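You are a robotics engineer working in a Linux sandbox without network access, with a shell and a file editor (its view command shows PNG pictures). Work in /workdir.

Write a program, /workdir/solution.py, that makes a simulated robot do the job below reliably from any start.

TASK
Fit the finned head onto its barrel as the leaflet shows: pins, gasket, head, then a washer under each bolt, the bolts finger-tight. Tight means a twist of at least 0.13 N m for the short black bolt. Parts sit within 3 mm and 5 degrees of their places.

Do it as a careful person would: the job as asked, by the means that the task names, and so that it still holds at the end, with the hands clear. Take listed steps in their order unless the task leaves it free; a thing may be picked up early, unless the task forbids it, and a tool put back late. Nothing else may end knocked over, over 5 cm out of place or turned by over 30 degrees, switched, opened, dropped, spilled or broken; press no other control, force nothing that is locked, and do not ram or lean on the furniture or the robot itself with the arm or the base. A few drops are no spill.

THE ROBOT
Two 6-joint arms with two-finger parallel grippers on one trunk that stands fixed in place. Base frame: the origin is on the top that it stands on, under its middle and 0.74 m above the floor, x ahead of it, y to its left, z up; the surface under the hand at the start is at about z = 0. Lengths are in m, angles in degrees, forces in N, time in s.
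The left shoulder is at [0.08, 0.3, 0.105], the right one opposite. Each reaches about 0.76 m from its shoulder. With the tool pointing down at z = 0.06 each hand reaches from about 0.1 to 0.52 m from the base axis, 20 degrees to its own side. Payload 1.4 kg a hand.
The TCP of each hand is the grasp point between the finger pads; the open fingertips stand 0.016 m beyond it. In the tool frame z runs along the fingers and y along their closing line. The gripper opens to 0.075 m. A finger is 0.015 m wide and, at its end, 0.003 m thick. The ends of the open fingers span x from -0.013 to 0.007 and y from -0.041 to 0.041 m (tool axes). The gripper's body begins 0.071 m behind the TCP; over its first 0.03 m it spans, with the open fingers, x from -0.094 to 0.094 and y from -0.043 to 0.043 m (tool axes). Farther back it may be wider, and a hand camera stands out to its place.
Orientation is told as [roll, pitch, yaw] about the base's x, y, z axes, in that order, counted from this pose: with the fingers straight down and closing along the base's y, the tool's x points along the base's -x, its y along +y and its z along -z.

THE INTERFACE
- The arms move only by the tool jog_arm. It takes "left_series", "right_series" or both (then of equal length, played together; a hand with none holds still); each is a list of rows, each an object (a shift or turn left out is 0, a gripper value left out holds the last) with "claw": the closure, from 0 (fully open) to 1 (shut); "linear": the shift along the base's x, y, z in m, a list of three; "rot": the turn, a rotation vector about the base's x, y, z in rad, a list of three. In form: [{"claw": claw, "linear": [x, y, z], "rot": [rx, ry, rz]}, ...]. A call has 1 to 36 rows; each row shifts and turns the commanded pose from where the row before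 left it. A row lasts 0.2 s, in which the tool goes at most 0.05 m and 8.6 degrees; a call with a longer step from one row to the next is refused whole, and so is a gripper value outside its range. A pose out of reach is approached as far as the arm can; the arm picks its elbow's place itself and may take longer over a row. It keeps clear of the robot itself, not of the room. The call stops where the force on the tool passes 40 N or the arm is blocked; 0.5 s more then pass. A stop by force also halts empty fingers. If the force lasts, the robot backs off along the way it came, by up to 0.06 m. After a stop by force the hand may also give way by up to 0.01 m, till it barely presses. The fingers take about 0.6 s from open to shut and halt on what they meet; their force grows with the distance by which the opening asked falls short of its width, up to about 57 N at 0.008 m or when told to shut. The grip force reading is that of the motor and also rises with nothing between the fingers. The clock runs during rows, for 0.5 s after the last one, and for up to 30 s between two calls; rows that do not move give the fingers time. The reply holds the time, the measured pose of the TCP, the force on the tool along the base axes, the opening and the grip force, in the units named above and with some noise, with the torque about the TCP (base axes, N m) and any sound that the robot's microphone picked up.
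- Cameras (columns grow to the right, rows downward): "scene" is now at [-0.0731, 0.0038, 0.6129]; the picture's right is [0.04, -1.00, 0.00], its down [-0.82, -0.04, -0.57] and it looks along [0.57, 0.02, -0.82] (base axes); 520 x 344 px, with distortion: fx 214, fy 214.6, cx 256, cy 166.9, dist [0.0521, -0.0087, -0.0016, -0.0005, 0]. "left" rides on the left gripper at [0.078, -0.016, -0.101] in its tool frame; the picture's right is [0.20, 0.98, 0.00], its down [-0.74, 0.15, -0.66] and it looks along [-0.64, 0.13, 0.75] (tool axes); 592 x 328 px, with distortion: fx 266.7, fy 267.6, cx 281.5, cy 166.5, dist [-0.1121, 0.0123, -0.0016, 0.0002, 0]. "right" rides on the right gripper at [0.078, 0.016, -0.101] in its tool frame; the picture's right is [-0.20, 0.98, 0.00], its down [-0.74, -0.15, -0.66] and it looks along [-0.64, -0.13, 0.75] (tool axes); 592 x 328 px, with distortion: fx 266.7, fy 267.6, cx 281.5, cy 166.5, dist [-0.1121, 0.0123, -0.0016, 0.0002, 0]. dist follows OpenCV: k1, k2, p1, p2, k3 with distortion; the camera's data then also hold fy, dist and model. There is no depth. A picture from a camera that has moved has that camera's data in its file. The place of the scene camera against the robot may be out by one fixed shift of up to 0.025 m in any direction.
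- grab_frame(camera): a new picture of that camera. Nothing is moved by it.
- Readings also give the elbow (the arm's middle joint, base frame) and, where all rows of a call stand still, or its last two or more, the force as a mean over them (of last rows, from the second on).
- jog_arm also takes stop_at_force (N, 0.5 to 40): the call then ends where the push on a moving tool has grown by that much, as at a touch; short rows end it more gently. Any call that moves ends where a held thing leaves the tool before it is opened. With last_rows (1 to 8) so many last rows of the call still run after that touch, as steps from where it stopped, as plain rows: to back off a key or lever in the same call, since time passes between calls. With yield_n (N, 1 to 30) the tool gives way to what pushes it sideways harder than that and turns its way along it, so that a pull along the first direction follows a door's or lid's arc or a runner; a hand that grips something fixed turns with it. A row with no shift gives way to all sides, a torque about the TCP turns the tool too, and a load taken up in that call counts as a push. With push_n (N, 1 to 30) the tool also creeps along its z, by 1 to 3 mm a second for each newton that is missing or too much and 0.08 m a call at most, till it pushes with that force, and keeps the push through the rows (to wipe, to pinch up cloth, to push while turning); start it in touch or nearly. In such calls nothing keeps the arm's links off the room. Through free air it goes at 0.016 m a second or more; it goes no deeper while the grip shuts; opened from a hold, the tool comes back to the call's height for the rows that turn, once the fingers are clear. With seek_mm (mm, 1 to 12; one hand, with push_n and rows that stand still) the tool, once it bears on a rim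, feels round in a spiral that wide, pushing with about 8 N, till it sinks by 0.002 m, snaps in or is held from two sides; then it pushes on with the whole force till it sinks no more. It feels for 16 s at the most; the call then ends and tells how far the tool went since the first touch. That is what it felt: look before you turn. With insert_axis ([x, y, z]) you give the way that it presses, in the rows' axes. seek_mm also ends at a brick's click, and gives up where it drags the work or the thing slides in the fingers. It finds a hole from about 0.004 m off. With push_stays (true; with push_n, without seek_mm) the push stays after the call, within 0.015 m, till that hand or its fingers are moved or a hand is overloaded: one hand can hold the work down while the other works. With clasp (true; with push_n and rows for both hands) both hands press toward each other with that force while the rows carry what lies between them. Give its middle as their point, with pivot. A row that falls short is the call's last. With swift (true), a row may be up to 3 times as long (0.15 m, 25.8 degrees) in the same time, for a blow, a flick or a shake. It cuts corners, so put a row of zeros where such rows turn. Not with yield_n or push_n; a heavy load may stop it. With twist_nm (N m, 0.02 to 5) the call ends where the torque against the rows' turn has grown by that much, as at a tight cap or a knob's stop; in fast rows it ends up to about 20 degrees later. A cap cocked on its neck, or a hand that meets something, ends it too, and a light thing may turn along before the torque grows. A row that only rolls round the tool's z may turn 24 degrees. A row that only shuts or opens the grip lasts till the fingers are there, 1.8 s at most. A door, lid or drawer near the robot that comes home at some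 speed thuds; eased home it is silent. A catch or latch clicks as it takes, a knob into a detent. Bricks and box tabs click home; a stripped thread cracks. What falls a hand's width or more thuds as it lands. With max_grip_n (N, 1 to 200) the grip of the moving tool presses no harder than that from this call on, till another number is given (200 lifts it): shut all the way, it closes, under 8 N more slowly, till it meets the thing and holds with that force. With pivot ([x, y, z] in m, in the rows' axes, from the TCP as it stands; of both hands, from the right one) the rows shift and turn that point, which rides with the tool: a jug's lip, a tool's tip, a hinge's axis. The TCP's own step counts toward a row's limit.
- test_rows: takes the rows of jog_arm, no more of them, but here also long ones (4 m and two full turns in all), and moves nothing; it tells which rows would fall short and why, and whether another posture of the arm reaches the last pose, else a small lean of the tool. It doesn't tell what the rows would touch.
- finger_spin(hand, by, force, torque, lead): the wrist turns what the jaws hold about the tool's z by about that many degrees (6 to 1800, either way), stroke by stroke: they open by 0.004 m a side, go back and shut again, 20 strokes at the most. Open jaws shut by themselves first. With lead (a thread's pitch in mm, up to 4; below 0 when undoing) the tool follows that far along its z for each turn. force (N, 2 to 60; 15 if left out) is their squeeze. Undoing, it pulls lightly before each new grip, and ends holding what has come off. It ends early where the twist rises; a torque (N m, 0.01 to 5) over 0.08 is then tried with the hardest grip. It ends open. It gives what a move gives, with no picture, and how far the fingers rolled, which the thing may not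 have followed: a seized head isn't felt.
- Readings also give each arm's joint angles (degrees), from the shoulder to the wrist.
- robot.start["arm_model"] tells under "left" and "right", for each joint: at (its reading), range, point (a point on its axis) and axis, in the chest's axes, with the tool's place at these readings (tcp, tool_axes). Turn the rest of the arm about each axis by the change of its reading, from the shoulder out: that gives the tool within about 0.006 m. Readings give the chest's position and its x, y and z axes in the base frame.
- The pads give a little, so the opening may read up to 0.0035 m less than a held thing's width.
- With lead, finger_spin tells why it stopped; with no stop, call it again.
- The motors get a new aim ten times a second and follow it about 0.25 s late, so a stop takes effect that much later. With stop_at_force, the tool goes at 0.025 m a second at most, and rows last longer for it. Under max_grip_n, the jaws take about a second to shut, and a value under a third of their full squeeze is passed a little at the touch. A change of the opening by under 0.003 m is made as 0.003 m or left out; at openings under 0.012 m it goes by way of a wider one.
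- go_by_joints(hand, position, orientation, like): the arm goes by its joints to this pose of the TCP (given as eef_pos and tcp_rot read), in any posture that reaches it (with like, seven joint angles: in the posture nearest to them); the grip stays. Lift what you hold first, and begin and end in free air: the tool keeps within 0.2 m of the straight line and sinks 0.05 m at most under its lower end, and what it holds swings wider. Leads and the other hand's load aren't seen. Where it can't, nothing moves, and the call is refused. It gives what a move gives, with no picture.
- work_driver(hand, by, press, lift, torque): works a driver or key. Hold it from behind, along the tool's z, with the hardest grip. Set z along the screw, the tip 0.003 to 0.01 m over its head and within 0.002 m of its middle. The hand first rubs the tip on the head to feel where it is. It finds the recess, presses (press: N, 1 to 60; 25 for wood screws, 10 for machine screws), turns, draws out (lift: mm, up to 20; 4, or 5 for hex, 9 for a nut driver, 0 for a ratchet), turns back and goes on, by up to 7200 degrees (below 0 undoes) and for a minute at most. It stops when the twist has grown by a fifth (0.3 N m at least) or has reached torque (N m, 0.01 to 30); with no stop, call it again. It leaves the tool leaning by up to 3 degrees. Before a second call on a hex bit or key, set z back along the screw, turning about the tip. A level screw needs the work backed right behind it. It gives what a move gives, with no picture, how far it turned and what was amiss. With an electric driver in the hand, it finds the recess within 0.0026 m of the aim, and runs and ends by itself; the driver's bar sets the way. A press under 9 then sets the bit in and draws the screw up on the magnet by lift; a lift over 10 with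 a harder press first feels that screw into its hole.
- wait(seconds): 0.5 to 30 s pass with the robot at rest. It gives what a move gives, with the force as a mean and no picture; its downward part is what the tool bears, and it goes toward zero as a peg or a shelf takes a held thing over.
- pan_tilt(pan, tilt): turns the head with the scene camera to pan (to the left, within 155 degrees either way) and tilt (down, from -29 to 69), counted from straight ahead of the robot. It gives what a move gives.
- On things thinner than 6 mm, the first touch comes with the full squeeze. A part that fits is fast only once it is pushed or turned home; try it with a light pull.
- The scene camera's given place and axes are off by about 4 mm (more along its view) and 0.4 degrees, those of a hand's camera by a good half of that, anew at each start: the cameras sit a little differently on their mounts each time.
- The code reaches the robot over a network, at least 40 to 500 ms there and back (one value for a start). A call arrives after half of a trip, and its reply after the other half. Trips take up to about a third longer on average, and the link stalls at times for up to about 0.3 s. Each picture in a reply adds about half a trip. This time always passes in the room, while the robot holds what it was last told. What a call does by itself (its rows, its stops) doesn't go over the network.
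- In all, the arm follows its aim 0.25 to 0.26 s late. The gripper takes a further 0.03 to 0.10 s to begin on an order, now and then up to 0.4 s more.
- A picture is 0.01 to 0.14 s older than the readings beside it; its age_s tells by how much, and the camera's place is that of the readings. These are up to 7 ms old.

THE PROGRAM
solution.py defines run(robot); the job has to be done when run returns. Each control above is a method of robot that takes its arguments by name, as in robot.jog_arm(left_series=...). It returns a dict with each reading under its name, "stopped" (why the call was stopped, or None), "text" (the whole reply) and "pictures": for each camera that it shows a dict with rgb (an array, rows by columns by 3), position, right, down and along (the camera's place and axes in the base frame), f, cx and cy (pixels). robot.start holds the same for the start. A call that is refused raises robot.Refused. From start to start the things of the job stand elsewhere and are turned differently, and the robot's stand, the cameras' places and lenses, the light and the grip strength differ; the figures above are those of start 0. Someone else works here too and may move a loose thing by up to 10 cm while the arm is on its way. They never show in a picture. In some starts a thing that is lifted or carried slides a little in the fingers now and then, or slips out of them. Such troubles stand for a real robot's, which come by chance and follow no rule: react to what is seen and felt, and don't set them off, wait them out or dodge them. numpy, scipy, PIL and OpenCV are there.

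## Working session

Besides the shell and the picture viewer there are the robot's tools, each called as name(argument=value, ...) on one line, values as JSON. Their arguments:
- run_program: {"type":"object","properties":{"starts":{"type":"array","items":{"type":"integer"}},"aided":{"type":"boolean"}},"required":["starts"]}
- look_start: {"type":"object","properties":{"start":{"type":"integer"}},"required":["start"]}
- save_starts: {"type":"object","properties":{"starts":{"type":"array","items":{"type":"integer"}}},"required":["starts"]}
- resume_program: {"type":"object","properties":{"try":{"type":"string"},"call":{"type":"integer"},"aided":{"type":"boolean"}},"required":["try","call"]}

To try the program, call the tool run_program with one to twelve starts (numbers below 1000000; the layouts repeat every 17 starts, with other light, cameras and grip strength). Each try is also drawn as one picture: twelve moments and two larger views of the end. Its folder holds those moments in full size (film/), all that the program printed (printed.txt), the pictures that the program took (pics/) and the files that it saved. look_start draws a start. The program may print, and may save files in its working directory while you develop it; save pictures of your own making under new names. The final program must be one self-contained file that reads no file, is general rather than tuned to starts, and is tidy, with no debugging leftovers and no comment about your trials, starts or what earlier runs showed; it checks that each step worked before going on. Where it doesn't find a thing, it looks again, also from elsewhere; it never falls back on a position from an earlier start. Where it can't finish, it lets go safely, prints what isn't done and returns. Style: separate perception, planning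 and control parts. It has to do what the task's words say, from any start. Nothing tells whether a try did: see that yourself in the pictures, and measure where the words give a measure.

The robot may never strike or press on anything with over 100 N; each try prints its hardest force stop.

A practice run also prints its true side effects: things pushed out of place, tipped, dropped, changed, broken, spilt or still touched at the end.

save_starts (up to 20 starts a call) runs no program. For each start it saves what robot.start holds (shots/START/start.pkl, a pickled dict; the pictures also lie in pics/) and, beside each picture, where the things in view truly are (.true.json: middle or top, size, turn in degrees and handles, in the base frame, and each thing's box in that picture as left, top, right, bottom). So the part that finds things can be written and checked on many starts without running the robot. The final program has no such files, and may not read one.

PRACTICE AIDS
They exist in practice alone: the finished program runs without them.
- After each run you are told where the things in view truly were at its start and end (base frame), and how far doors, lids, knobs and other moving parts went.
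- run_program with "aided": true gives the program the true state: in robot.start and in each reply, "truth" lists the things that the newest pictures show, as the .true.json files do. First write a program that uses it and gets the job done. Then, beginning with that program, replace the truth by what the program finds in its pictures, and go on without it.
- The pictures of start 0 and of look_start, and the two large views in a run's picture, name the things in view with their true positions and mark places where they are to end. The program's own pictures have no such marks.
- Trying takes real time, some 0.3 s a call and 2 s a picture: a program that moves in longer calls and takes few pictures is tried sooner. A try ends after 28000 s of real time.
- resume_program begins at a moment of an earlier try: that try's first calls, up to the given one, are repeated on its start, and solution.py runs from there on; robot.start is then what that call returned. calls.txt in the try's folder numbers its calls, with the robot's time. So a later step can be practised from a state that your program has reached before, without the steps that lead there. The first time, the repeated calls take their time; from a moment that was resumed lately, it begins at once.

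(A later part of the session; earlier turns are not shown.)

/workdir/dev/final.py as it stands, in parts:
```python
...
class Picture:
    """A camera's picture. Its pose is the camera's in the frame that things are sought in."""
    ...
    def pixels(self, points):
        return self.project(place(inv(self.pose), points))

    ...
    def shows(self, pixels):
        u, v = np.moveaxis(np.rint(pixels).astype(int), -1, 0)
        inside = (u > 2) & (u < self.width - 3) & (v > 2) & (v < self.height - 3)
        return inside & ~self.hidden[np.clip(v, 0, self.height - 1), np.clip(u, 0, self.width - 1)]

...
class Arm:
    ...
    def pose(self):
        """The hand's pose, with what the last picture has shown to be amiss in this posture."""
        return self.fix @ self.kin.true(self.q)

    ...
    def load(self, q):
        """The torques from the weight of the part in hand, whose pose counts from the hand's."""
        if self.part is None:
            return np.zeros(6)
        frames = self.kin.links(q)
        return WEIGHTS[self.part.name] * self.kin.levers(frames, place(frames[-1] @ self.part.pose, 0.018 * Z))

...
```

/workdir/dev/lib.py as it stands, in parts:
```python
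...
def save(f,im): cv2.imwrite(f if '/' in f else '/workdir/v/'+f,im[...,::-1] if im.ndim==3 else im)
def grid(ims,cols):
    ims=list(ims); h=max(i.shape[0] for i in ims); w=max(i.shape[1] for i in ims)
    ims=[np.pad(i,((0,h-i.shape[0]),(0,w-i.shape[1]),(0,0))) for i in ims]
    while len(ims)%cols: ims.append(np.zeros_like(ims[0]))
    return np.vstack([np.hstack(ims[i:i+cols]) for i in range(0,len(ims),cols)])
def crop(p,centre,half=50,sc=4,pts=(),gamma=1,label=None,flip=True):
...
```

View /workdir/v/a.png

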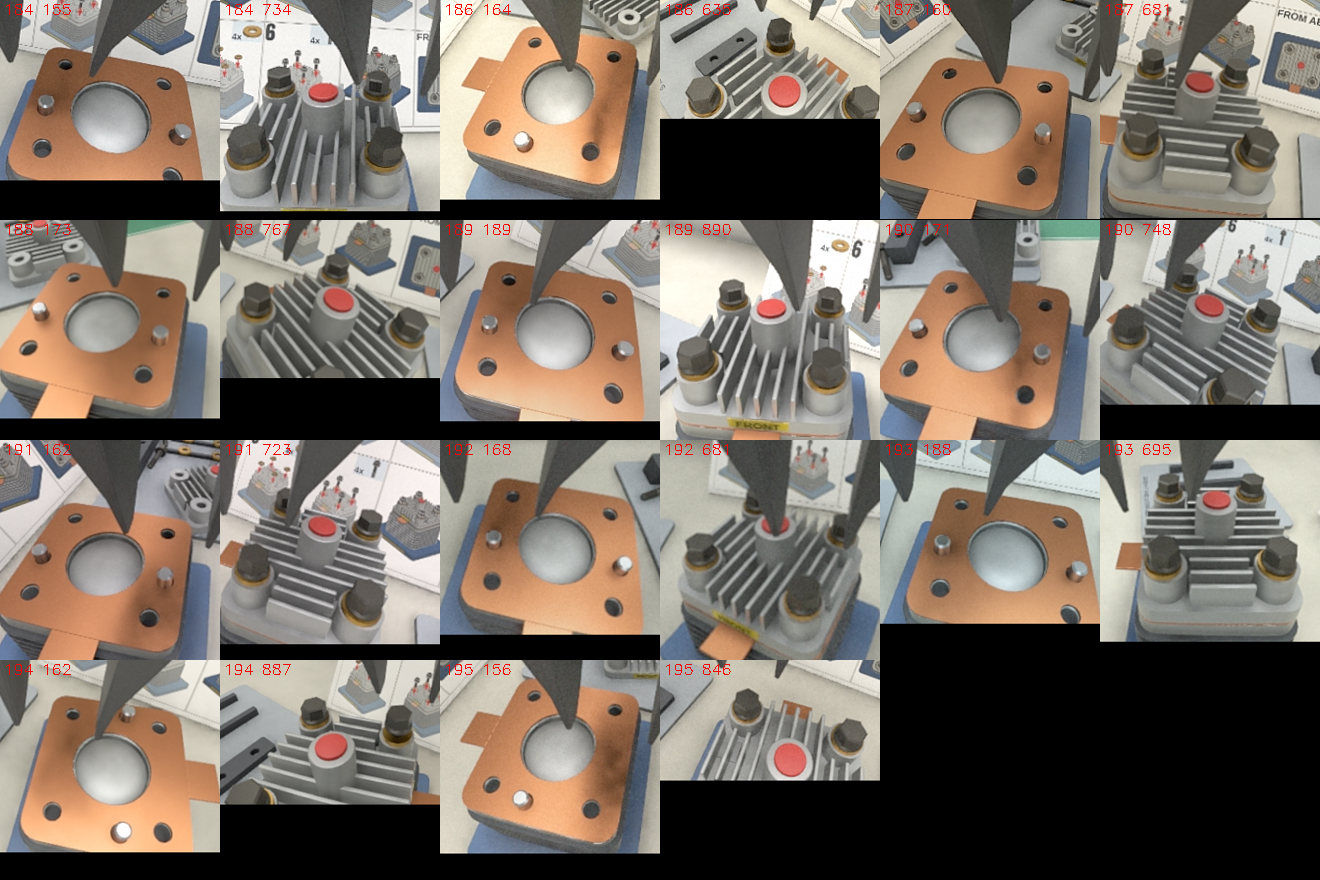

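run_program(starts=[196,197,198,199,200,201,202,203,204,205,206,207], aided=false)

```text
start 196: the program ran to its end; ended at 1625 s after 707 calls; force stops 0; side effects: none; picture: runs/064_start196/film.png
truly, at the start (base frame, m): finned cylinder barrel middle [0.289, 0.075, 0.045], turned 112.0 degrees; locating pin middle [0.347, 0.345, 0.02], turned 155.0 degrees; copper head gasket middle [0.26, 0.382, 0.023], turned -89.0 degrees; finned cylinder head middle [0.248, -0.136, 0.036], turned -90.0 degrees; thick washer middle [0.213, -0.247, 0.018], turned -90.0 degrees; thick washer middle [0.213, -0.297, 0.018], turned -90.0 degrees; thick washer middle [0.273, -0.247, 0.018], turned -90.0 degrees; thick washer middle [0.273, -0.297, 0.018], turned -90.0 degrees; short black bolt middle [0.343, -0.116, 0.037], turned -90.0 degrees; short black bolt middle [0.34, -0.34, 0.008], turned -117.0 degrees; short black bolt middle [0.343, -0.216, 0.037], turned -90.0 degrees; short black bolt middle [0.322, -0.297, 0.016], turned -141.0 degrees; gasket board middle [0.259, 0.347, 0.011], turned -89.0 degrees; bolt board middle [0.268, -0.191, 0.019], turned -90.0 degrees; leaflet middle [0.511, 0.012, 0.133], turned -87.0 degrees; white wiping cloth middle [0.204, -0.623, 0.018], its own corners [[0.245, -0.707, 0.001], [0.168, -0.67, 0.001], [0.157, -0.623, 0.001], [0.24, -0.493, 0.001]], 30% lying open
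truly, at the end (base frame, m): finned cylinder barrel middle [0.289, 0.075, 0.045], turned 112.0 degrees; copper head gasket middle [0.299, 0.08, 0.091], turned 112.0 degrees; finned cylinder head middle [0.289, 0.076, 0.12], turned 112.0 degrees; thick washer middle [0.307, 0.124, 0.126], turned 12.0 degrees; thick washer middle [0.335, 0.053, 0.126], turned 13.0 degrees; thick washer middle [0.244, 0.098, 0.126], turned -17.0 degrees; short black bolt middle [0.272, 0.027, 0.111], turned 86.0 degrees; short black bolt middle [0.306, 0.123, 0.111], turned 62.0 degrees; short black bolt middle [0.243, 0.098, 0.111], turned 135.0 degrees; short black bolt middle [0.335, 0.053, 0.111], turned -124.0 degrees; gasket board middle [0.259, 0.347, 0.011], turned -89.0 degrees; white wiping cloth middle [0.204, -0.623, 0.018], its own corners [[0.245, -0.707, 0.001], [0.168, -0.67, 0.001], [0.157, -0.623, 0.001], [0.24, -0.493, 0.001]], 30% lying open; bolt board middle [0.268, -0.191, 0.019], turned -90.0 degrees
the job is done

start 197: the program ran to its end; ended at 1589 s after 716 calls; force stops 0; side effects: none; picture: runs/064_start197/film.png
truly, at the start (base frame, m): finned cylinder barrel middle [0.308, 0.069, 0.045], turned -90.0 degrees; locating pin middle [0.269, 0.257, 0.02], turned 30.0 degrees; locating pin middle [0.253, 0.279, 0.02], turned -128.0 degrees; copper head gasket middle [0.317, 0.382, 0.023], turned -80.0 degrees; finned cylinder head middle [0.231, -0.118, 0.036], turned -66.0 degrees; thick washer middle [0.263, -0.244, 0.018], turned -88.0 degrees; thick washer middle [0.264, -0.294, 0.018], turned -88.0 degrees; thick washer middle [0.322, -0.242, 0.018], turned -88.0 degrees; thick washer middle [0.324, -0.292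, 0.018], turned -88.0 degrees; short black bolt middle [0.387, -0.32, 0.013], turned -144.0 degrees; short black bolt middle [0.39, -0.159, 0.037], turned -88.0 degrees; short black bolt middle [0.33, -0.141, 0.016], turned 160.0 degrees; short black bolt middle [0.28, -0.347, 0.008], turned -68.0 degrees; gasket board middle [0.322, 0.348, 0.011], turned -80.0 degrees; bolt board middle [0.316, -0.187, 0.019], turned -88.0 degrees; leaflet middle [0.542, -0.002, 0.133], turned -89.0 degrees
truly, at the end (base frame, m): finned cylinder barrel middle [0.308, 0.069, 0.045], turned -90.0 degrees; copper head gasket middle [0.297, 0.07, 0.091], turned -90.0 degrees; finned cylinder head middle [0.308, 0.07, 0.12], turned -90.0 degrees; thick washer middle [0.274, 0.107, 0.126], turned 14.0 degrees; thick washer middle [0.274, 0.03, 0.126], turned -9.0 degrees; thick washer middle [0.342, 0.107, 0.126], turned -7.0 degrees; thick washer middle [0.342, 0.032, 0.126], turned -35.0 degrees; short black bolt middle [0.274, 0.107, 0.111], turned 169.0 degrees; short black bolt middle [0.342, 0.031, 0.111], turned 94.0 degrees; short black bolt middle [0.274, 0.031, 0.111], turned 1.0 degrees; short black bolt middle [0.342, 0.107, 0.111], turned 2.0 degrees; gasket board middle [0.322, 0.348, 0.011], turned -80.0 degrees; white wiping cloth middle [0.254, -0.623, 0.018], its own corners [[0.295, -0.707, 0.001], [0.218, -0.67, 0.001], [0.207, -0.623, 0.001], [0.29, -0.493, 0.001]], 30% lying open; bolt board middle [0.316, -0.187, 0.019], turned -88.0 degrees; orange wiping cloth middle [0.015, -0.596, 0.015], its own corners [[-0.029, -0.717, 0.01], [0.009, -0.639, 0.001], [0.08, -0.493, 0.001], [0.11, -0.615, 0.001]], 32% lying open
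trying again, because a washer has been pushed aside
the job is done

start 198: the program ran to its end; ended at 1458 s after 638 calls; force stops 0; side effects: none; picture: runs/064_start198/film.png
truly, at the start (base frame, m): finned cylinder barrel middle [0.293, 0.021, 0.045], turned 158.0 degrees; locating pin middle [0.274, 0.367, 0.012], turned 4.0 degrees; locating pin middle [0.381, 0.377, 0.012], turned -3.0 degrees; copper head gasket middle [0.309, 0.279, 0.023], turned -89.0 degrees; finned cylinder head middle [0.232, -0.185, 0.036], turned -114.0 degrees; thick washer middle [0.263, -0.297, 0.018], turned -90.0 degrees; thick washer middle [0.263, -0.347, 0.018], turned -90.0 degrees; thick washer middle [0.323, -0.297, 0.018], turned -90.0 degrees; thick washer middle [0.323, -0.347, 0.018], turned -90.0 degrees; short black bolt middle [0.393, -0.166, 0.037], turned -90.0 degrees; short black bolt middle [0.314, -0.401, 0.008], turned -4.0 degrees; short black bolt middle [0.337, -0.205, 0.016], turned 7.0 degrees; short black bolt middle [0.395, -0.349, 0.016], turned -169.0 degrees; bolt board middle [0.318, -0.241, 0.019], turned -90.0 degrees; gasket board middle [0.308, 0.244, 0.011], turned -89.0 degrees; leaflet middle [0.551, -0.054, 0.133], turned -93.0 degrees
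truly, at the end (base frame, m): finned cylinder barrel middle [0.293, 0.021, 0.045], turned 158.0 degrees; copper head gasket middle [0.296, 0.031, 0.091], turned 158.0 degrees; finned cylinder head middle [0.293, 0.021, 0.12], turned 158.0 degrees; thick washer middle [0.27, 0.066, 0.126], turned -12.0 degrees; thick washer middle [0.245, 0.002, 0.126], turned -101.0 degrees; thick washer middle [0.315, -0.025, 0.126], turned -37.0 degrees; thick washer middle [0.341, 0.038, 0.126], turned -25.0 degrees; short black bolt middle [0.245, 0.003, 0.111], turned 99.0 degrees; short black bolt middle [0.316, -0.025, 0.111], turned 52.0 degrees; short black bolt middle [0.341, 0.038, 0.111], turned -7.0 degrees; short black bolt middle [0.27, 0.066, 0.111], turned 42.0 degrees; bolt board middle [0.318, -0.241, 0.019], turned -90.0 degrees; gasket board middle [0.308, 0.244, 0.011], turned -89.0 degrees; white wiping cloth middle [0.254, -0.673, 0.018], its own corners [[0.295, -0.757, 0.001], [0.218, -0.72, 0.001], [0.207, -0.673, 0.001], [0.29, -0.543, 0.001]], 30% lying open
the job is done

start 199: the program ran to its end; ended at 1388 s after 615 calls; force stops 0; side effects: none; picture: runs/064_start199/film.png
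truly, at the start (base frame, m): finned cylinder barrel middle [0.358, 0.036, 0.045], turned -83.0 degrees; locating pin middle [0.272, 0.261, 0.02], turned 72.0 degrees; locating pin middle [0.449, 0.263, 0.02], turned -91.0 degrees; copper head gasket middle [0.367, 0.292, 0.023], turned -88.0 degrees; finned cylinder head middle [0.301, -0.145, 0.036], turned -100.0 degrees; thick washer middle [0.313, -0.297, 0.018], turned -90.0 degrees; thick washer middle [0.313, -0.347, 0.018], turned -90.0 degrees; thick washer middle [0.373, -0.297, 0.018], turned -90.0 degrees; thick washer middle [0.373, -0.347, 0.018], turned -90.0 degrees; short black bolt middle [0.41, -0.2, 0.016], turned -56.0 degrees; short black bolt middle [0.447, -0.458, 0.008], turned 153.0 degrees; short black bolt middle [0.323, -0.243, 0.016], turned 154.0 degrees; short black bolt middle [0.35, -0.385, 0.012], turned -97.0 degrees; gasket board middle [0.367, 0.257, 0.011], turned -88.0 degrees; bolt board middle [0.368, -0.241, 0.019], turned -90.0 degrees; leaflet middle [0.597, 0.001, 0.133], turned -91.0 degrees
truly, at the end (base frame, m): finned cylinder barrel middle [0.358, 0.036, 0.045], turned -83.0 degrees; copper head gasket middle [0.347, 0.034, 0.091], turned -83.0 degrees; finned cylinder head middle [0.358, 0.036, 0.12], turned -83.0 degrees; thick washer middle [0.32, 0.069, 0.126], turned -44.0 degrees; thick washer middle [0.387, 0.077, 0.126], turned -30.0 degrees; thick washer middle [0.329, -0.006, 0.126], turned -45.0 degrees; thick washer middle [0.396, 0.002, 0.126], turned -41.0 degrees; short black bolt middle [0.33, -0.006, 0.111], turned 31.0 degrees; short black bolt middle [0.397, 0.003, 0.111], turned 145.0 degrees; short black bolt middle [0.32, 0.069,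 0.111], turned 20.0 degrees; short black bolt middle [0.387, 0.078, 0.111], turned 12.0 degrees; gasket board middle [0.367, 0.257, 0.011], turned -88.0 degrees; bolt board middle [0.368, -0.241, 0.019], turned -90.0 degrees; white wiping cloth middle [0.304, -0.673, 0.018], its own corners [[0.345, -0.757, 0.001], [0.268, -0.72, 0.001], [0.257, -0.673, 0.001], [0.34, -0.543, 0.001]], 30% lying open; orange wiping cloth middle [0.065, -0.646, 0.015], its own corners [[0.021, -0.767, 0.01], [0.059, -0.689, 0.001], [0.13, -0.543, 0.001], [0.16, -0.665, 0.001]], 32% lying open
trying again, because the arm stopped in row 12 (left hand): the held thing left the tool
the job is done

start 200: the program ran to its end; ended at 1464 s after 623 calls; force stops 0; side effects: none; picture: runs/064_start200/film.png
truly, at the start (base frame, m): finned cylinder barrel middle [0.318, 0.015, 0.045], turned 3.0 degrees; locating pin middle [0.445, 0.209, 0.02], turned 65.0 degrees; copper head gasket middle [0.365, 0.309, 0.023], turned -82.0 degrees; finned cylinder head middle [0.274, -0.164, 0.036], turned -133.0 degrees; thick washer middle [0.313, -0.297, 0.018], turned -90.0 degrees; thick washer middle [0.313, -0.347, 0.018], turned -90.0 degrees; thick washer middle [0.373, -0.297, 0.018], turned -90.0 degrees; thick washer middle [0.373, -0.347, 0.018], turned -90.0 degrees; short black bolt middle [0.422, -0.131, 0.016], turned -86.0 degrees; short black bolt middle [0.391, -0.217, 0.016], turned 145.0 degrees; short black bolt middle [0.466, -0.132, 0.014], turned 7.0 degrees; short black bolt middle [0.423, -0.33, 0.016], turned 43.0 degrees; gasket board middle [0.369, 0.275, 0.011], turned -82.0 degrees; bolt board middle [0.368, -0.241, 0.019], turned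 -90.0 degrees; leaflet middle [0.617, 0.036, 0.133], turned -90.0 degrees; white wiping cloth middle [0.304, -0.673, 0.018], its own corners [[0.345, -0.757, 0.001], [0.268, -0.72, 0.001], [0.257, -0.673, 0.001], [0.34, -0.543, 0.001]], 30% lying open
truly, at the end (base frame, m): finned cylinder barrel middle [0.318, 0.015, 0.045], turned 3.0 degrees; copper head gasket middle [0.319, 0.004, 0.091], turned 3.0 degrees; finned cylinder head middle [0.318, 0.014, 0.12], turned 4.0 degrees; thick washer middle [0.279, 0.046, 0.126], turned -35.0 degrees; thick washer middle [0.354, 0.051, 0.126], turned -24.0 degrees; thick washer middle [0.358, -0.017, 0.126], turned -48.0 degrees; thick washer middle [0.282, -0.022, 0.126], turned -28.0 degrees; short black bolt middle [0.282, -0.021, 0.111], turned 46.0 degrees; short black bolt middle [0.278, 0.047, 0.111], turned 17.0 degrees; short black bolt middle [0.358, -0.017, 0.111], turned 43.0 degrees; short black bolt middle [0.354, 0.051, 0.111], turned 20.0 degrees; gasket board middle [0.369, 0.275, 0.011], turned -82.0 degrees; bolt board middle [0.368, -0.241, 0.019], turned -90.0 degrees; white wiping cloth middle [0.304, -0.673, 0.018], its own corners [[0.345, -0.757, 0.001], [0.268, -0.72, 0.001], [0.257, -0.673, 0.001], [0.34, -0.543, 0.001]], 30% lying open; orange wiping cloth middle [0.065, -0.646, 0.015], its own corners [[0.021, -0.767, 0.01], [0.059, -0.689, 0.001], [0.13, -0.543, 0.001], [0.16, -0.665, 0.001]], 32% lying open
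the job is done

start 201: the program ran to its end; ended at 1567 s after 631 calls; force stops 0; side effects: none; picture: runs/064_start201/film.png
truly, at the start (base frame, m): finned cylinder barrel middle [0.406, 0.087, 0.045], turned -91.0 degrees; locating pin middle [0.337, 0.283, 0.02], turned -155.0 degrees; locating pin middle [0.307, 0.246, 0.02], turned -25.0 degrees; copper head gasket middle [0.348, 0.37, 0.023], turned -78.0 degrees; finned cylinder head middle [0.35, -0.154, 0.036], turned 164.0 degrees; thick washer middle [0.313, -0.247, 0.018], turned -90.0 degrees; thick washer middle [0.313, -0.297, 0.018], turned -90.0 degrees; thick washer middle [0.373, -0.247, 0.018], turned -90.0 degrees; thick washer middle [0.373, -0.297, 0.018], turned -90.0 degrees; short black bolt middle [0.443, -0.116, 0.037], turned -90.0 degrees; short black bolt middle [0.452, -0.079, 0.016], turned 144.0 degrees; short black bolt middle [0.443, -0.216, 0.037], turned -90.0 degrees; short black bolt middle [0.457, -0.326, 0.013], turned -47.0 degrees; gasket board middle [0.354, 0.335, 0.011], turned -78.0 degrees; bolt board middle [0.368, -0.191, 0.019], turned -90.0 degrees; leaflet middle [0.624, 0.081, 0.133], turned -90.0 degrees
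truly, at the end (base frame, m): finned cylinder barrel middle [0.406, 0.087, 0.045], turned -91.0 degrees; copper head gasket middle [0.395, 0.087, 0.091], turned -91.0 degrees; finned cylinder head middle [0.405, 0.087, 0.12], turned -92.0 degrees; thick washer middle [0.37, 0.05, 0.126], turned -28.0 degrees; thick washer middle [0.44, 0.124, 0.126], turned -39.0 degrees; thick washer middle [0.438, 0.048, 0.126], turned -60.0 degrees; thick washer middle [0.373, 0.126, 0.126], turned -43.0 degrees; short black bolt middle [0.439, 0.048, 0.111], turned 95.0 degrees; short black bolt middle [0.371, 0.05, 0.111], turned 9.0 degrees; short black bolt middle [0.44, 0.124, 0.111], turned 99.0 degrees; short black bolt middle [0.372, 0.126, 0.111], turned 29.0 degrees; gasket board middle [0.354, 0.335, 0.011], turned -78.0 degrees; white wiping cloth middle [0.304, -0.623, 0.018], its own corners [[0.345, -0.707, 0.001], [0.268, -0.67, 0.001], [0.257, -0.623, 0.001], [0.34, -0.493, 0.001]], 30% lying open; bolt board middle [0.368, -0.191, 0.019], turned -90.0 degrees; orange wiping cloth middle [0.065, -0.596, 0.015], its own corners [[0.021, -0.717, 0.01], [0.059, -0.639, 0.001], [0.13, -0.493, 0.001], [0.16, -0.615, 0.001]], 32% lying open
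trying again, because the arm stopped in row 10 (right hand): the held thing left the tool
the job is done

start 202: the program ran to its end; ended at 1563 s after 642 calls; force stops 0; side effects: none; picture: runs/064_start202/film.png
truly, at the start (base frame, m): finned cylinder barrel middle [0.333, -0.034, 0.045], turned -74.0 degrees; locating pin middle [0.309, 0.157, 0.02], turned 109.0 degrees; locating pin middle [0.249, 0.13, 0.02], turned -28.0 degrees; copper head gasket middle [0.305, 0.237, 0.023], turned -87.0 degrees; finned cylinder head middle [0.231, -0.237, 0.036], turned -54.0 degrees; thick washer middle [0.263, -0.347, 0.018], turned -90.0 degrees; thick washer middle [0.323, -0.347, 0.018], turned -90.0 degrees; thick washer middle [0.323, -0.397, 0.018], turned -90.0 degrees; short black bolt middle [0.393, -0.216, 0.037], turned -90.0 degrees; short black bolt middle [0.347, -0.213, 0.016], turned -99.0 degrees; short black bolt middle [0.341, -0.294, 0.016], turned -176.0 degrees; short black bolt middle [0.328, -0.249, 0.016], turned 104.0 degrees; bolt board middle [0.318, -0.291, 0.019], turned -90.0 degrees; gasket board middle [0.306, 0.202, 0.011], turned -87.0 degrees; leaflet middle [0.568, -0.066, 0.133], turned -92.0 degrees
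truly, at the end (base frame, m): finned cylinder barrel middle [0.333, -0.034, 0.045], turned -74.0 degrees; copper head gasket middle [0.323, -0.037, 0.091], turned -74.0 degrees; finned cylinder head middle [0.333, -0.034, 0.12], turned -74.0 degrees; thick washer middle [0.377, -0.061, 0.126], turned -22.0 degrees; thick washer middle [0.29, -0.007, 0.126], turned -7.0 degrees; thick washer middle [0.356, 0.012, 0.126], turned -6.0 degrees; thick washer middle [0.311, -0.08, 0.126], turned -31.0 degrees; short black bolt middle [0.376, -0.061, 0.111], turned 101.0 degrees; short black bolt middle [0.356, 0.012, 0.111], turned 11.0 degrees; short black bolt middle [0.29, -0.006, 0.111], turned 24.0 degrees; short black bolt middle [0.311, -0.08, 0.111], turned -22.0 degrees; bolt board middle [0.318, -0.291, 0.019], turned -90.0 degrees; gasket board middle [0.306, 0.202, 0.011], turned -87.0 degrees; white wiping cloth middle [0.254, -0.723, 0.018], its own corners [[0.295, -0.807, 0.001], [0.218, -0.77, 0.001], [0.207, -0.723, 0.001], [0.29, -0.593, 0.001]], 30% lying open
the job is done

start 203: the program ran to its end; ended at 1517 s after 629 calls; force stops 0; side effects: none; picture: runs/064_start203/film.png
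truly, at the start (base frame, m): finned cylinder barrel middle [0.325, 0.096, 0.045], turned 88.0 degrees; locating pin middle [0.373, 0.444, 0.012], turned -118.0 degrees; locating pin middle [0.3, 0.25, 0.02], turned 89.0 degrees; copper head gasket middle [0.369, 0.339, 0.023], turned -90.0 degrees; finned cylinder head middle [0.293, -0.094, 0.036], turned -38.0 degrees; thick washer middle [0.311, -0.239, 0.018], turned -93.0 degrees; thick washer middle [0.308, -0.289, 0.018], turned -93.0 degrees; thick washer middle [0.371, -0.242, 0.018], turned -93.0 degrees; thick washer middle [0.368, -0.292, 0.018], turned -93.0 degrees; short black bolt middle [0.447, -0.115, 0.037], turned -93.0 degrees; short black bolt middle [0.345, -0.344, 0.008], turned -104.0 degrees; short black bolt middle [0.442, -0.215, 0.037], turned -93.0 degrees; short black bolt middle [0.427, -0.307, 0.016], turned -34.0 degrees; gasket board middle [0.368, 0.304, 0.011], turned -90.0 degrees; bolt board middle [0.369, -0.186, 0.019], turned -93.0 degrees; leaflet middle [0.613, 0.057, 0.133], turned -92.0 degrees
truly, at the end (base frame, m): finned cylinder barrel middle [0.325, 0.096, 0.045], turned 88.0 degrees; copper head gasket middle [0.336, 0.096, 0.091], turned 87.0 degrees; finned cylinder head middle [0.325, 0.095, 0.12], turned 88.0 degrees; thick washer middle [0.358, 0.056, 0.126], turned -63.0 degrees; thick washer middle [0.292, 0.135, 0.126], turned -49.0 degrees; thick washer middle [0.36, 0.132, 0.126], turned -35.0 degrees; short black bolt middle [0.292, 0.135, 0.111], turned 119.0 degrees; short black bolt middle [0.357, 0.057, 0.111], turned 52.0 degrees; short black bolt middle [0.289, 0.059, 0.111], turned 121.0 degrees; short black bolt middle [0.36, 0.132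, 0.111], turned 21.0 degrees; gasket board middle [0.368, 0.304, 0.011], turned -90.0 degrees; white wiping cloth middle [0.304, -0.623, 0.018], its own corners [[0.345, -0.707, 0.001], [0.268, -0.67, 0.001], [0.257, -0.623, 0.001], [0.34, -0.493, 0.001]], 30% lying open; bolt board middle [0.369, -0.186, 0.019], turned -93.0 degrees; orange wiping cloth middle [0.065, -0.596, 0.015], its own corners [[0.021, -0.717, 0.01], [0.059, -0.639, 0.001], [0.13, -0.493, 0.001], [0.16, -0.615, 0.001]], 32% lying open
the job is done

start 204: the program ran to its end; ended at 1567 s after 631 calls; force stops 0; side effects: none; picture: runs/064_start204/film.png
truly, at the start (base frame, m): finned cylinder barrel middle [0.321, 0.064, 0.045], turned -163.0 degrees; locating pin middle [0.311, 0.442, 0.012], turned -25.0 degrees; locating pin middle [0.44, 0.215, 0.02], turned 163.0 degrees; copper head gasket middle [0.379, 0.336, 0.023], turned -89.0 degrees; finned cylinder head middle [0.279, -0.151, 0.036], turned 166.0 degrees; thick washer middle [0.313, -0.247, 0.018], turned -90.0 degrees; thick washer middle [0.313, -0.297, 0.018], turned -90.0 degrees; thick washer middle [0.373, -0.247, 0.018], turned -90.0 degrees; thick washer middle [0.373, -0.297, 0.018], turned -90.0 degrees; short black bolt middle [0.443, -0.116, 0.037], turned -90.0 degrees; short black bolt middle [0.443, -0.166, 0.037], turned -90.0 degrees; short black bolt middle [0.425, -0.31, 0.016], turned 56.0 degrees; short black bolt middle [0.54, -0.212, 0.008], turned 44.0 degrees; gasket board middle [0.378, 0.301, 0.011], turned -89.0 degrees; bolt board middle [0.368, -0.191, 0.019], turned -90.0 degrees; leaflet middle [0.609, 0.106, 0.133], turned -89.0 degrees
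truly, at the end (base frame, m): finned cylinder barrel middle [0.321, 0.064, 0.045], turned -163.0 degrees; copper head gasket middle [0.317, 0.075, 0.091], turned -163.0 degrees; finned cylinder head middle [0.321, 0.065, 0.12], turned -163.0 degrees; thick washer middle [0.347, 0.109, 0.126], turned -72.0 degrees; thick washer middle [0.275, 0.086, 0.126], turned -31.0 degrees; thick washer middle [0.367, 0.043, 0.126], turned -41.0 degrees; thick washer middle [0.295, 0.021, 0.126], turned -43.0 degrees; short black bolt middle [0.295, 0.021, 0.111], turned 86.0 degrees; short black bolt middle [0.367, 0.043, 0.111], turned 91.0 degrees; short black bolt middle [0.347, 0.108, 0.111], turned 58.0 degrees; short black bolt middle [0.275, 0.086, 0.111], turned -52.0 degrees; gasket board middle [0.378, 0.301, 0.011], turned -89.0 degrees; white wiping cloth middle [0.304, -0.623, 0.018], its own corners [[0.345, -0.707, 0.001], [0.268, -0.67, 0.001], [0.257, -0.623, 0.001], [0.34, -0.493, 0.001]], 30% lying open; bolt board middle [0.368, -0.191, 0.019], turned -90.0 degrees; orange wiping cloth middle [0.065, -0.596, 0.015], its own corners [[0.021, -0.717, 0.01], [0.059, -0.639, 0.001], [0.13, -0.493, 0.001], [0.16, -0.615, 0.001]], 32% lying open
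the job is done

start 205: the program ran to its end; ended at 1391 s after 606 calls; force stops 0; side effects: none; picture: runs/064_start205/film.png
truly, at the start (base frame, m): finned cylinder barrel middle [0.326, -0.023, 0.045], turned 143.0 degrees; locating pin middle [0.404, 0.158, 0.02], turned -146.0 degrees; locating pin middle [0.451, 0.25, 0.02], turned 133.0 degrees; copper head gasket middle [0.36, 0.249, 0.023], turned -92.0 degrees; finned cylinder head middle [0.354, -0.233, 0.036], turned -90.0 degrees; thick washer middle [0.318, -0.344, 0.018], turned -90.0 degrees; thick washer middle [0.318, -0.394, 0.018], turned -90.0 degrees; thick washer middle [0.378, -0.344, 0.018], turned -90.0 degrees; thick washer middle [0.378, -0.394, 0.018], turned -90.0 degrees; short black bolt middle [0.449, -0.213, 0.037], turned -90.0 degrees; short black bolt middle [0.43, -0.455, 0.008], turned 112.0 degrees; short black bolt middle [0.448, -0.313, 0.037], turned -90.0 degrees; short black bolt middle [0.448, -0.363, 0.037], turned -90.0 degrees; bolt board middle [0.373, -0.288, 0.019], turned -90.0 degrees; gasket board middle [0.358, 0.215, 0.011], turned -92.0 degrees; leaflet middle [0.607, -0.017, 0.133], turned -92.0 degrees
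truly, at the end (base frame, m): finned cylinder barrel middle [0.326, -0.023, 0.045], turned 143.0 degrees; copper head gasket middle [0.332, -0.015, 0.091], turned 142.0 degrees; finned cylinder head middle [0.326, -0.023, 0.12], turned 142.0 degrees; thick washer middle [0.377, -0.019, 0.126], turned -36.0 degrees; thick washer middle [0.335, -0.073, 0.126], turned -28.0 degrees; thick washer middle [0.276, -0.026, 0.126], turned -27.0 degrees; thick washer middle [0.317, 0.027, 0.126], turned -18.0 degrees; short black bolt middle [0.275, -0.027, 0.111], turned 115.0 degrees; short black bolt middle [0.316, 0.027, 0.111], turned 112.0 degrees; short black bolt middle [0.377, -0.019, 0.111], turned 111.0 degrees; short black bolt middle [0.335, -0.073, 0.111], turned 103.0 degrees; bolt board middle [0.373, -0.288, 0.019], turned -90.0 degrees; gasket board middle [0.358, 0.214, 0.011], turned -92.0 degrees; white wiping cloth middle [0.304, -0.723, 0.018], its own corners [[0.345, -0.807, 0.001], [0.268, -0.77, 0.001], [0.257, -0.723, 0.001], [0.34, -0.593, 0.001]], 30% lying open
the job is done

start 206: the program ran to its end; ended at 3540 s after 1160 calls; force stops 0; side effects: none; picture: runs/064_start206/film.png
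truly, at the start (base frame, m): finned cylinder barrel middle [0.347, 0.069, 0.045], turned -68.0 degrees; locating pin middle [0.412, 0.352, 0.02], turned -3.0 degrees; locating pin middle [0.342, 0.435, 0.012], turned -156.0 degrees; copper head gasket middle [0.319, 0.339, 0.023], turned -90.0 degrees; finned cylinder head middle [0.258, -0.133, 0.036], turned 36.0 degrees; thick washer middle [0.263, -0.247, 0.018], turned -90.0 degrees; thick washer middle [0.263, -0.297, 0.018], turned -90.0 degrees; thick washer middle [0.323, -0.247, 0.018], turned -90.0 degrees; thick washer middle [0.323, -0.297, 0.018], turned -90.0 degrees; short black bolt middle [0.363, -0.205, 0.016], turned 120.0 degrees; short black bolt middle [0.355, -0.115, 0.016], turned -179.0 degrees; short black bolt middle [0.392, -0.354, 0.008], turned -113.0 degrees; short black bolt middle [0.37, -0.269, 0.016], turned 36.0 degrees; gasket board middle [0.318, 0.304, 0.011], turned -90.0 degrees; bolt board middle [0.318, -0.191, 0.019], turned -90.0 degrees; leaflet middle [0.58, -0.022, 0.133], turned -90.0 degrees
truly, at the end (base frame, m): finned cylinder barrel middle [0.347, 0.069, 0.045], turned -68.0 degrees; copper head gasket middle [0.337, 0.065, 0.091], turned -68.0 degrees; finned cylinder head middle [0.348, 0.069, 0.12], turned -68.0 degrees; thick washer middle [0.331, 0.022, 0.126], turned -52.0 degrees; thick washer middle [0.302, 0.092, 0.126], turned -68.0 degrees; thick washer middle [0.364, 0.117, 0.126], turned -57.0 degrees; thick washer middle [0.393, 0.047, 0.126], turned -48.0 degrees; short black bolt middle [0.393, 0.046, 0.118], turned -109.0 degrees; short black bolt middle [0.301, 0.092, 0.118], turned -149.0 degrees; short black bolt middle [0.365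, 0.117, 0.118], turned 136.0 degrees; short black bolt middle [0.381, -0.242, 0.016], turned 47.0 degrees; gasket board middle [0.318, 0.304, 0.011], turned -90.0 degrees; white wiping cloth middle [0.254, -0.623, 0.018], its own corners [[0.295, -0.707, 0.001], [0.218, -0.67, 0.001], [0.207, -0.623, 0.001], [0.29, -0.493, 0.001]], 30% lying open; bolt board middle [0.325, -0.19, 0.019], turned -86.0 degrees; orange wiping cloth middle [0.015, -0.596, 0.015], its own corners [[-0.029, -0.717, 0.01], [0.009, -0.639, 0.001], [0.08, -0.493, 0.001], [0.11, -0.615, 0.001]], 32% lying open
trying again, because the arm stopped in row 7 (left hand): the held thing left the tool
trying again, because the arm stopped in row 7 (right hand): the held thing left the tool
trying again, because the fingers didn't close on the bolt as planned
trying again, because a bolt isn't where it was
trying again, because a bolt isn't where it was
trying again, because a bolt isn't where it was
trying again, because a bolt isn't where it was
giving up, because a bolt is nowhere to be found
not done: fit bolt 4, tighten bolt 1, tighten bolt 3, tighten bolt 2, tighten bolt 4

start 207: the program ran to its end; ended at 1649 s after 688 calls; force stops 0; side effects: none; picture: runs/064_start207/film.png
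truly, at the start (base frame, m): finned cylinder barrel middle [0.218, 0.115, 0.045], turned 164.0 degrees; locating pin middle [0.334, 0.435, 0.02], turned -13.0 degrees; locating pin middle [0.349, 0.483, 0.012], turned 41.0 degrees; copper head gasket middle [0.255, 0.375, 0.023], turned -83.0 degrees; finned cylinder head middle [0.216, -0.082, 0.036], turned -2.0 degrees; thick washer middle [0.213, -0.197, 0.018], turned -90.0 degrees; thick washer middle [0.213, -0.247, 0.018], turned -90.0 degrees; thick washer middle [0.273, -0.197, 0.018], turned -90.0 degrees; thick washer middle [0.273, -0.247, 0.018], turned -90.0 degrees; short black bolt middle [0.363, -0.039, 0.016], turned 115.0 degrees; short black bolt middle [0.306, -0.189, 0.02], turned 65.0 degrees; short black bolt middle [0.303, -0.096, 0.016], turned 50.0 degrees; short black bolt middle [0.343, -0.261, 0.016], turned 153.0 degrees; gasket board middle [0.258, 0.34, 0.011], turned -83.0 degrees; bolt board middle [0.268, -0.141, 0.019], turned -90.0 degrees; leaflet middle [0.511, 0.01, 0.133], turned -88.0 degrees
truly, at the end (base frame, m): finned cylinder barrel middle [0.218, 0.115, 0.045], turned 164.0 degrees; copper head gasket middle [0.221, 0.126, 0.091], turned 164.0 degrees; finned cylinder head middle [0.218, 0.115, 0.12], turned 165.0 degrees; thick washer middle [0.246, 0.072, 0.126], turned -40.0 degrees; thick washer middle [0.191, 0.158, 0.126], turned 35.0 degrees; thick washer middle [0.264, 0.138, 0.126], turned -14.0 degrees; thick washer middle [0.173, 0.092, 0.126], turned -16.0 degrees; short black bolt middle [0.19, 0.158, 0.111], turned 83.0 degrees; short black bolt middle [0.264, 0.137, 0.111], turned 33.0 degrees; short black bolt middle [0.245, 0.072, 0.111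], turned 44.0 degrees; short black bolt middle [0.172, 0.092, 0.111], turned 54.0 degrees; gasket board middle [0.258, 0.34, 0.011], turned -83.0 degrees; white wiping cloth middle [0.204, -0.573, 0.018], its own corners [[0.245, -0.657, 0.001], [0.168, -0.62, 0.001], [0.157, -0.573, 0.001], [0.24, -0.443, 0.001]], 30% lying open; bolt board middle [0.268, -0.141, 0.019], turned -90.0 degrees
trying again, because the arm stopped in row 11 (right hand): the held thing left the tool
the job is done
```

View /workdir/runs/064_start206/film.png

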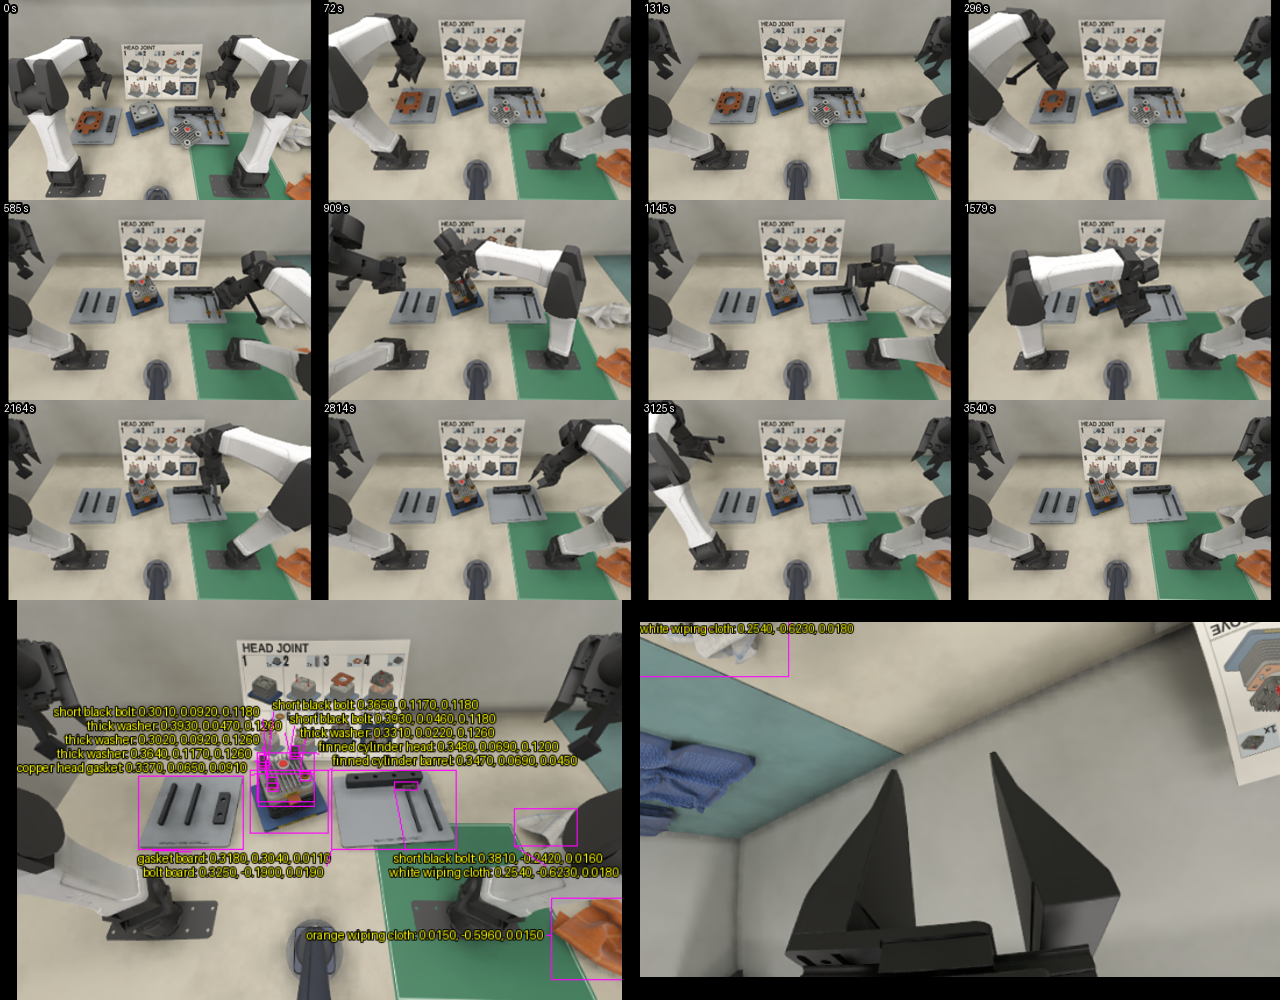

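```bash
cmp /workdir/dev/final_064.py /workdir/solution.py && echo same; wc /workdir/solution.py; python3 -m py_compile /workdir/solution.py && echo compiles; grep -nE "open\(|truth|imwrite|np\.save|pickle|DEBUG|TODO" /workdir/solution.py | head -20
```

```text
same
  2853  17876 146630 /workdir/solution.py
compiles
```

```bash
cd /workdir/dev; cat chk.py; rm -f ../v/a.png; timeout 200 python3 chk.py 064 "{196:(0.289,0.075),197:(0.308,0.069),198:(0.293,0.021),199:(0.358,0.036),200:(0.318,0.015),201:(0.406,0.087),202:(0.333,-0.034),203:(0.325,0.096),204:(0.321,0.064),205:(0.326,-0.023),207:(0.218,0.115)}"; ls -la ../v/a.png
```

```text
# end check of unaided runs: the stack with the gasket on (pins), and at the end
from lib import *
import sys,re,os
B=eval(sys.argv[2]); ims=[]
for s,(x,y) in B.items():
    d='/workdir/runs/%s_start%d/pics/'%(sys.argv[1],s); best=(-1,None); P=[]
    for f in sorted(glob.glob(d+'*.json'),key=lambda f:int(os.path.basename(f).split('_')[0])):
        if 'scene' in f or 'true' in f: continue
        j=json.load(open(f)); j['rgb']=cv2.imread(f[:-5]+'.png')[...,::-1].copy(); p=Picture(j); p.cam='h'; p.n=int(os.path.basename(f).split('_')[0]); P.append(p)
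    c=np.array([x,y,.092]); sc=[]
    for p in P:
        pts=ring(0,.043,24)+c; uv=p.pixels(pts); ok=p.shows(uv)
        if ok.mean()<.9 or norm(p.pose[:3,3]-c)>.3: sc.append(0); continue
        m=painted(p.smooth,'copper'); sc.append(np.mean([m[int(v),int(u)] for u,v in uv[ok]]))
    k=max([i for i,v in enumerate(sc) if v>.7*max(sc)],key=lambda i:i if sc[i]>.85*max(sc) else -1)
    def cr(p,c):
        h=int(266*.08/norm(p.pose[:3,3]-c)); return cv2.resize(crop(p,c,h,110/h,gamma=.7,label='%d %d'%(s,p.n)),(220,220))
    c2=np.array([x,y,.125]); E=[p for p in P[-3:] if p.shows(p.pixels(c2))]
    ims+=[cr(P[k],c),cr(E[-1],c2),cr(E[0],c2)][:2]
save('a.png',grid(ims,6))
-rw-r--r-- 1 agent agent 1609851 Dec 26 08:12 ../v/a.png
```

View /workdir/v/a.png

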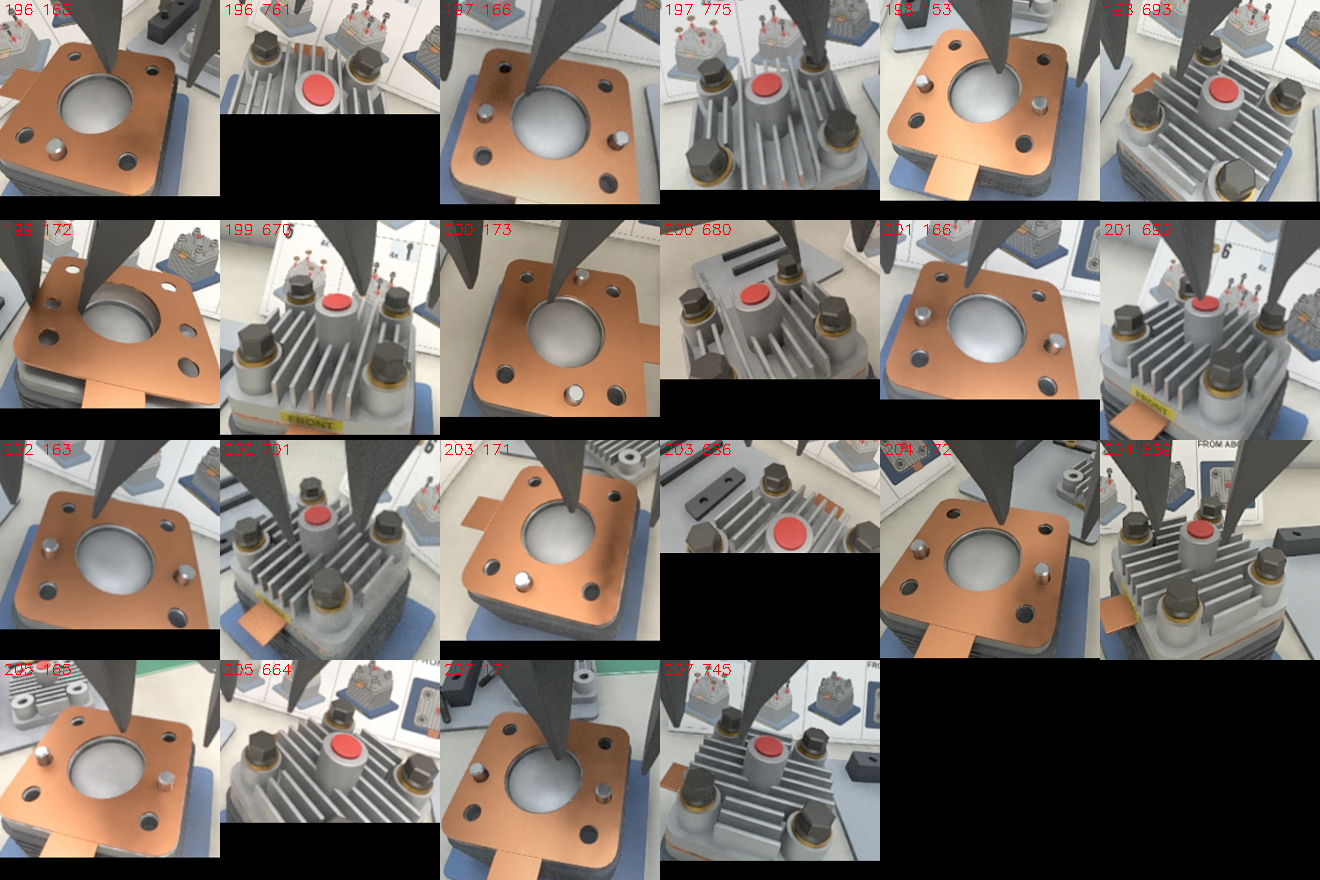

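```bash
cd /workdir/dev; cat ../runs/064_start199/printed.txt | head -40; ls ../runs/064_start199/; cat > chk2.py <<'E'
from lib import *
import os
ims=[]
for s,(x,y),lo,hi in [(199,(0.358,0.036),150,260),(196,(0.289,0.075),120,200),(203,(0.325,0.096),120,200)]:
    d='/workdir/runs/064_start%d/pics/'%s; c=np.array([x,y,.092]); row=[]
    for f in sorted(glob.glob(d+'*.json'),key=lambda f:int(os.path.basename(f).split('_')[0])):
        n=int(os.path.basename(f).split('_')[0])
        if 'scene' in f or 'true' in f or not lo<=n<=hi: continue
        j=json.load(open(f)); j['rgb']=cv2.imread(f[:-5]+'.png')[...,::-1].copy(); p=Picture(j)
        if not p.shows(p.pixels(c)) or norm(p.pose[:3,3]-c)>.3: continue
        h=int(266*.08/norm(p.pose[:3,3]-c))
        row.append(cv2.resize(crop(p,c,h,110/h,gamma=.7,label='%d %d'%(s,n)),(220,220)))
    print(s,len(row))
    row=row[-14:] if s==199 else row[-7:]
    ims+=row
save('b.png',grid(ims,7))
E
rm -f ../v/b.png; python3 chk2.py; ls -la ../v/b.png
```

```text
trying again, because the arm stopped in row 12 (left hand): the held thing left the tool
the job is done
calls.txt
film
film.png
pics
printed.txt
solution.py
199 13
196 6
203 9
-rw-r--r-- 1 agent agent 1647961 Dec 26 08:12 ../v/b.png
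```

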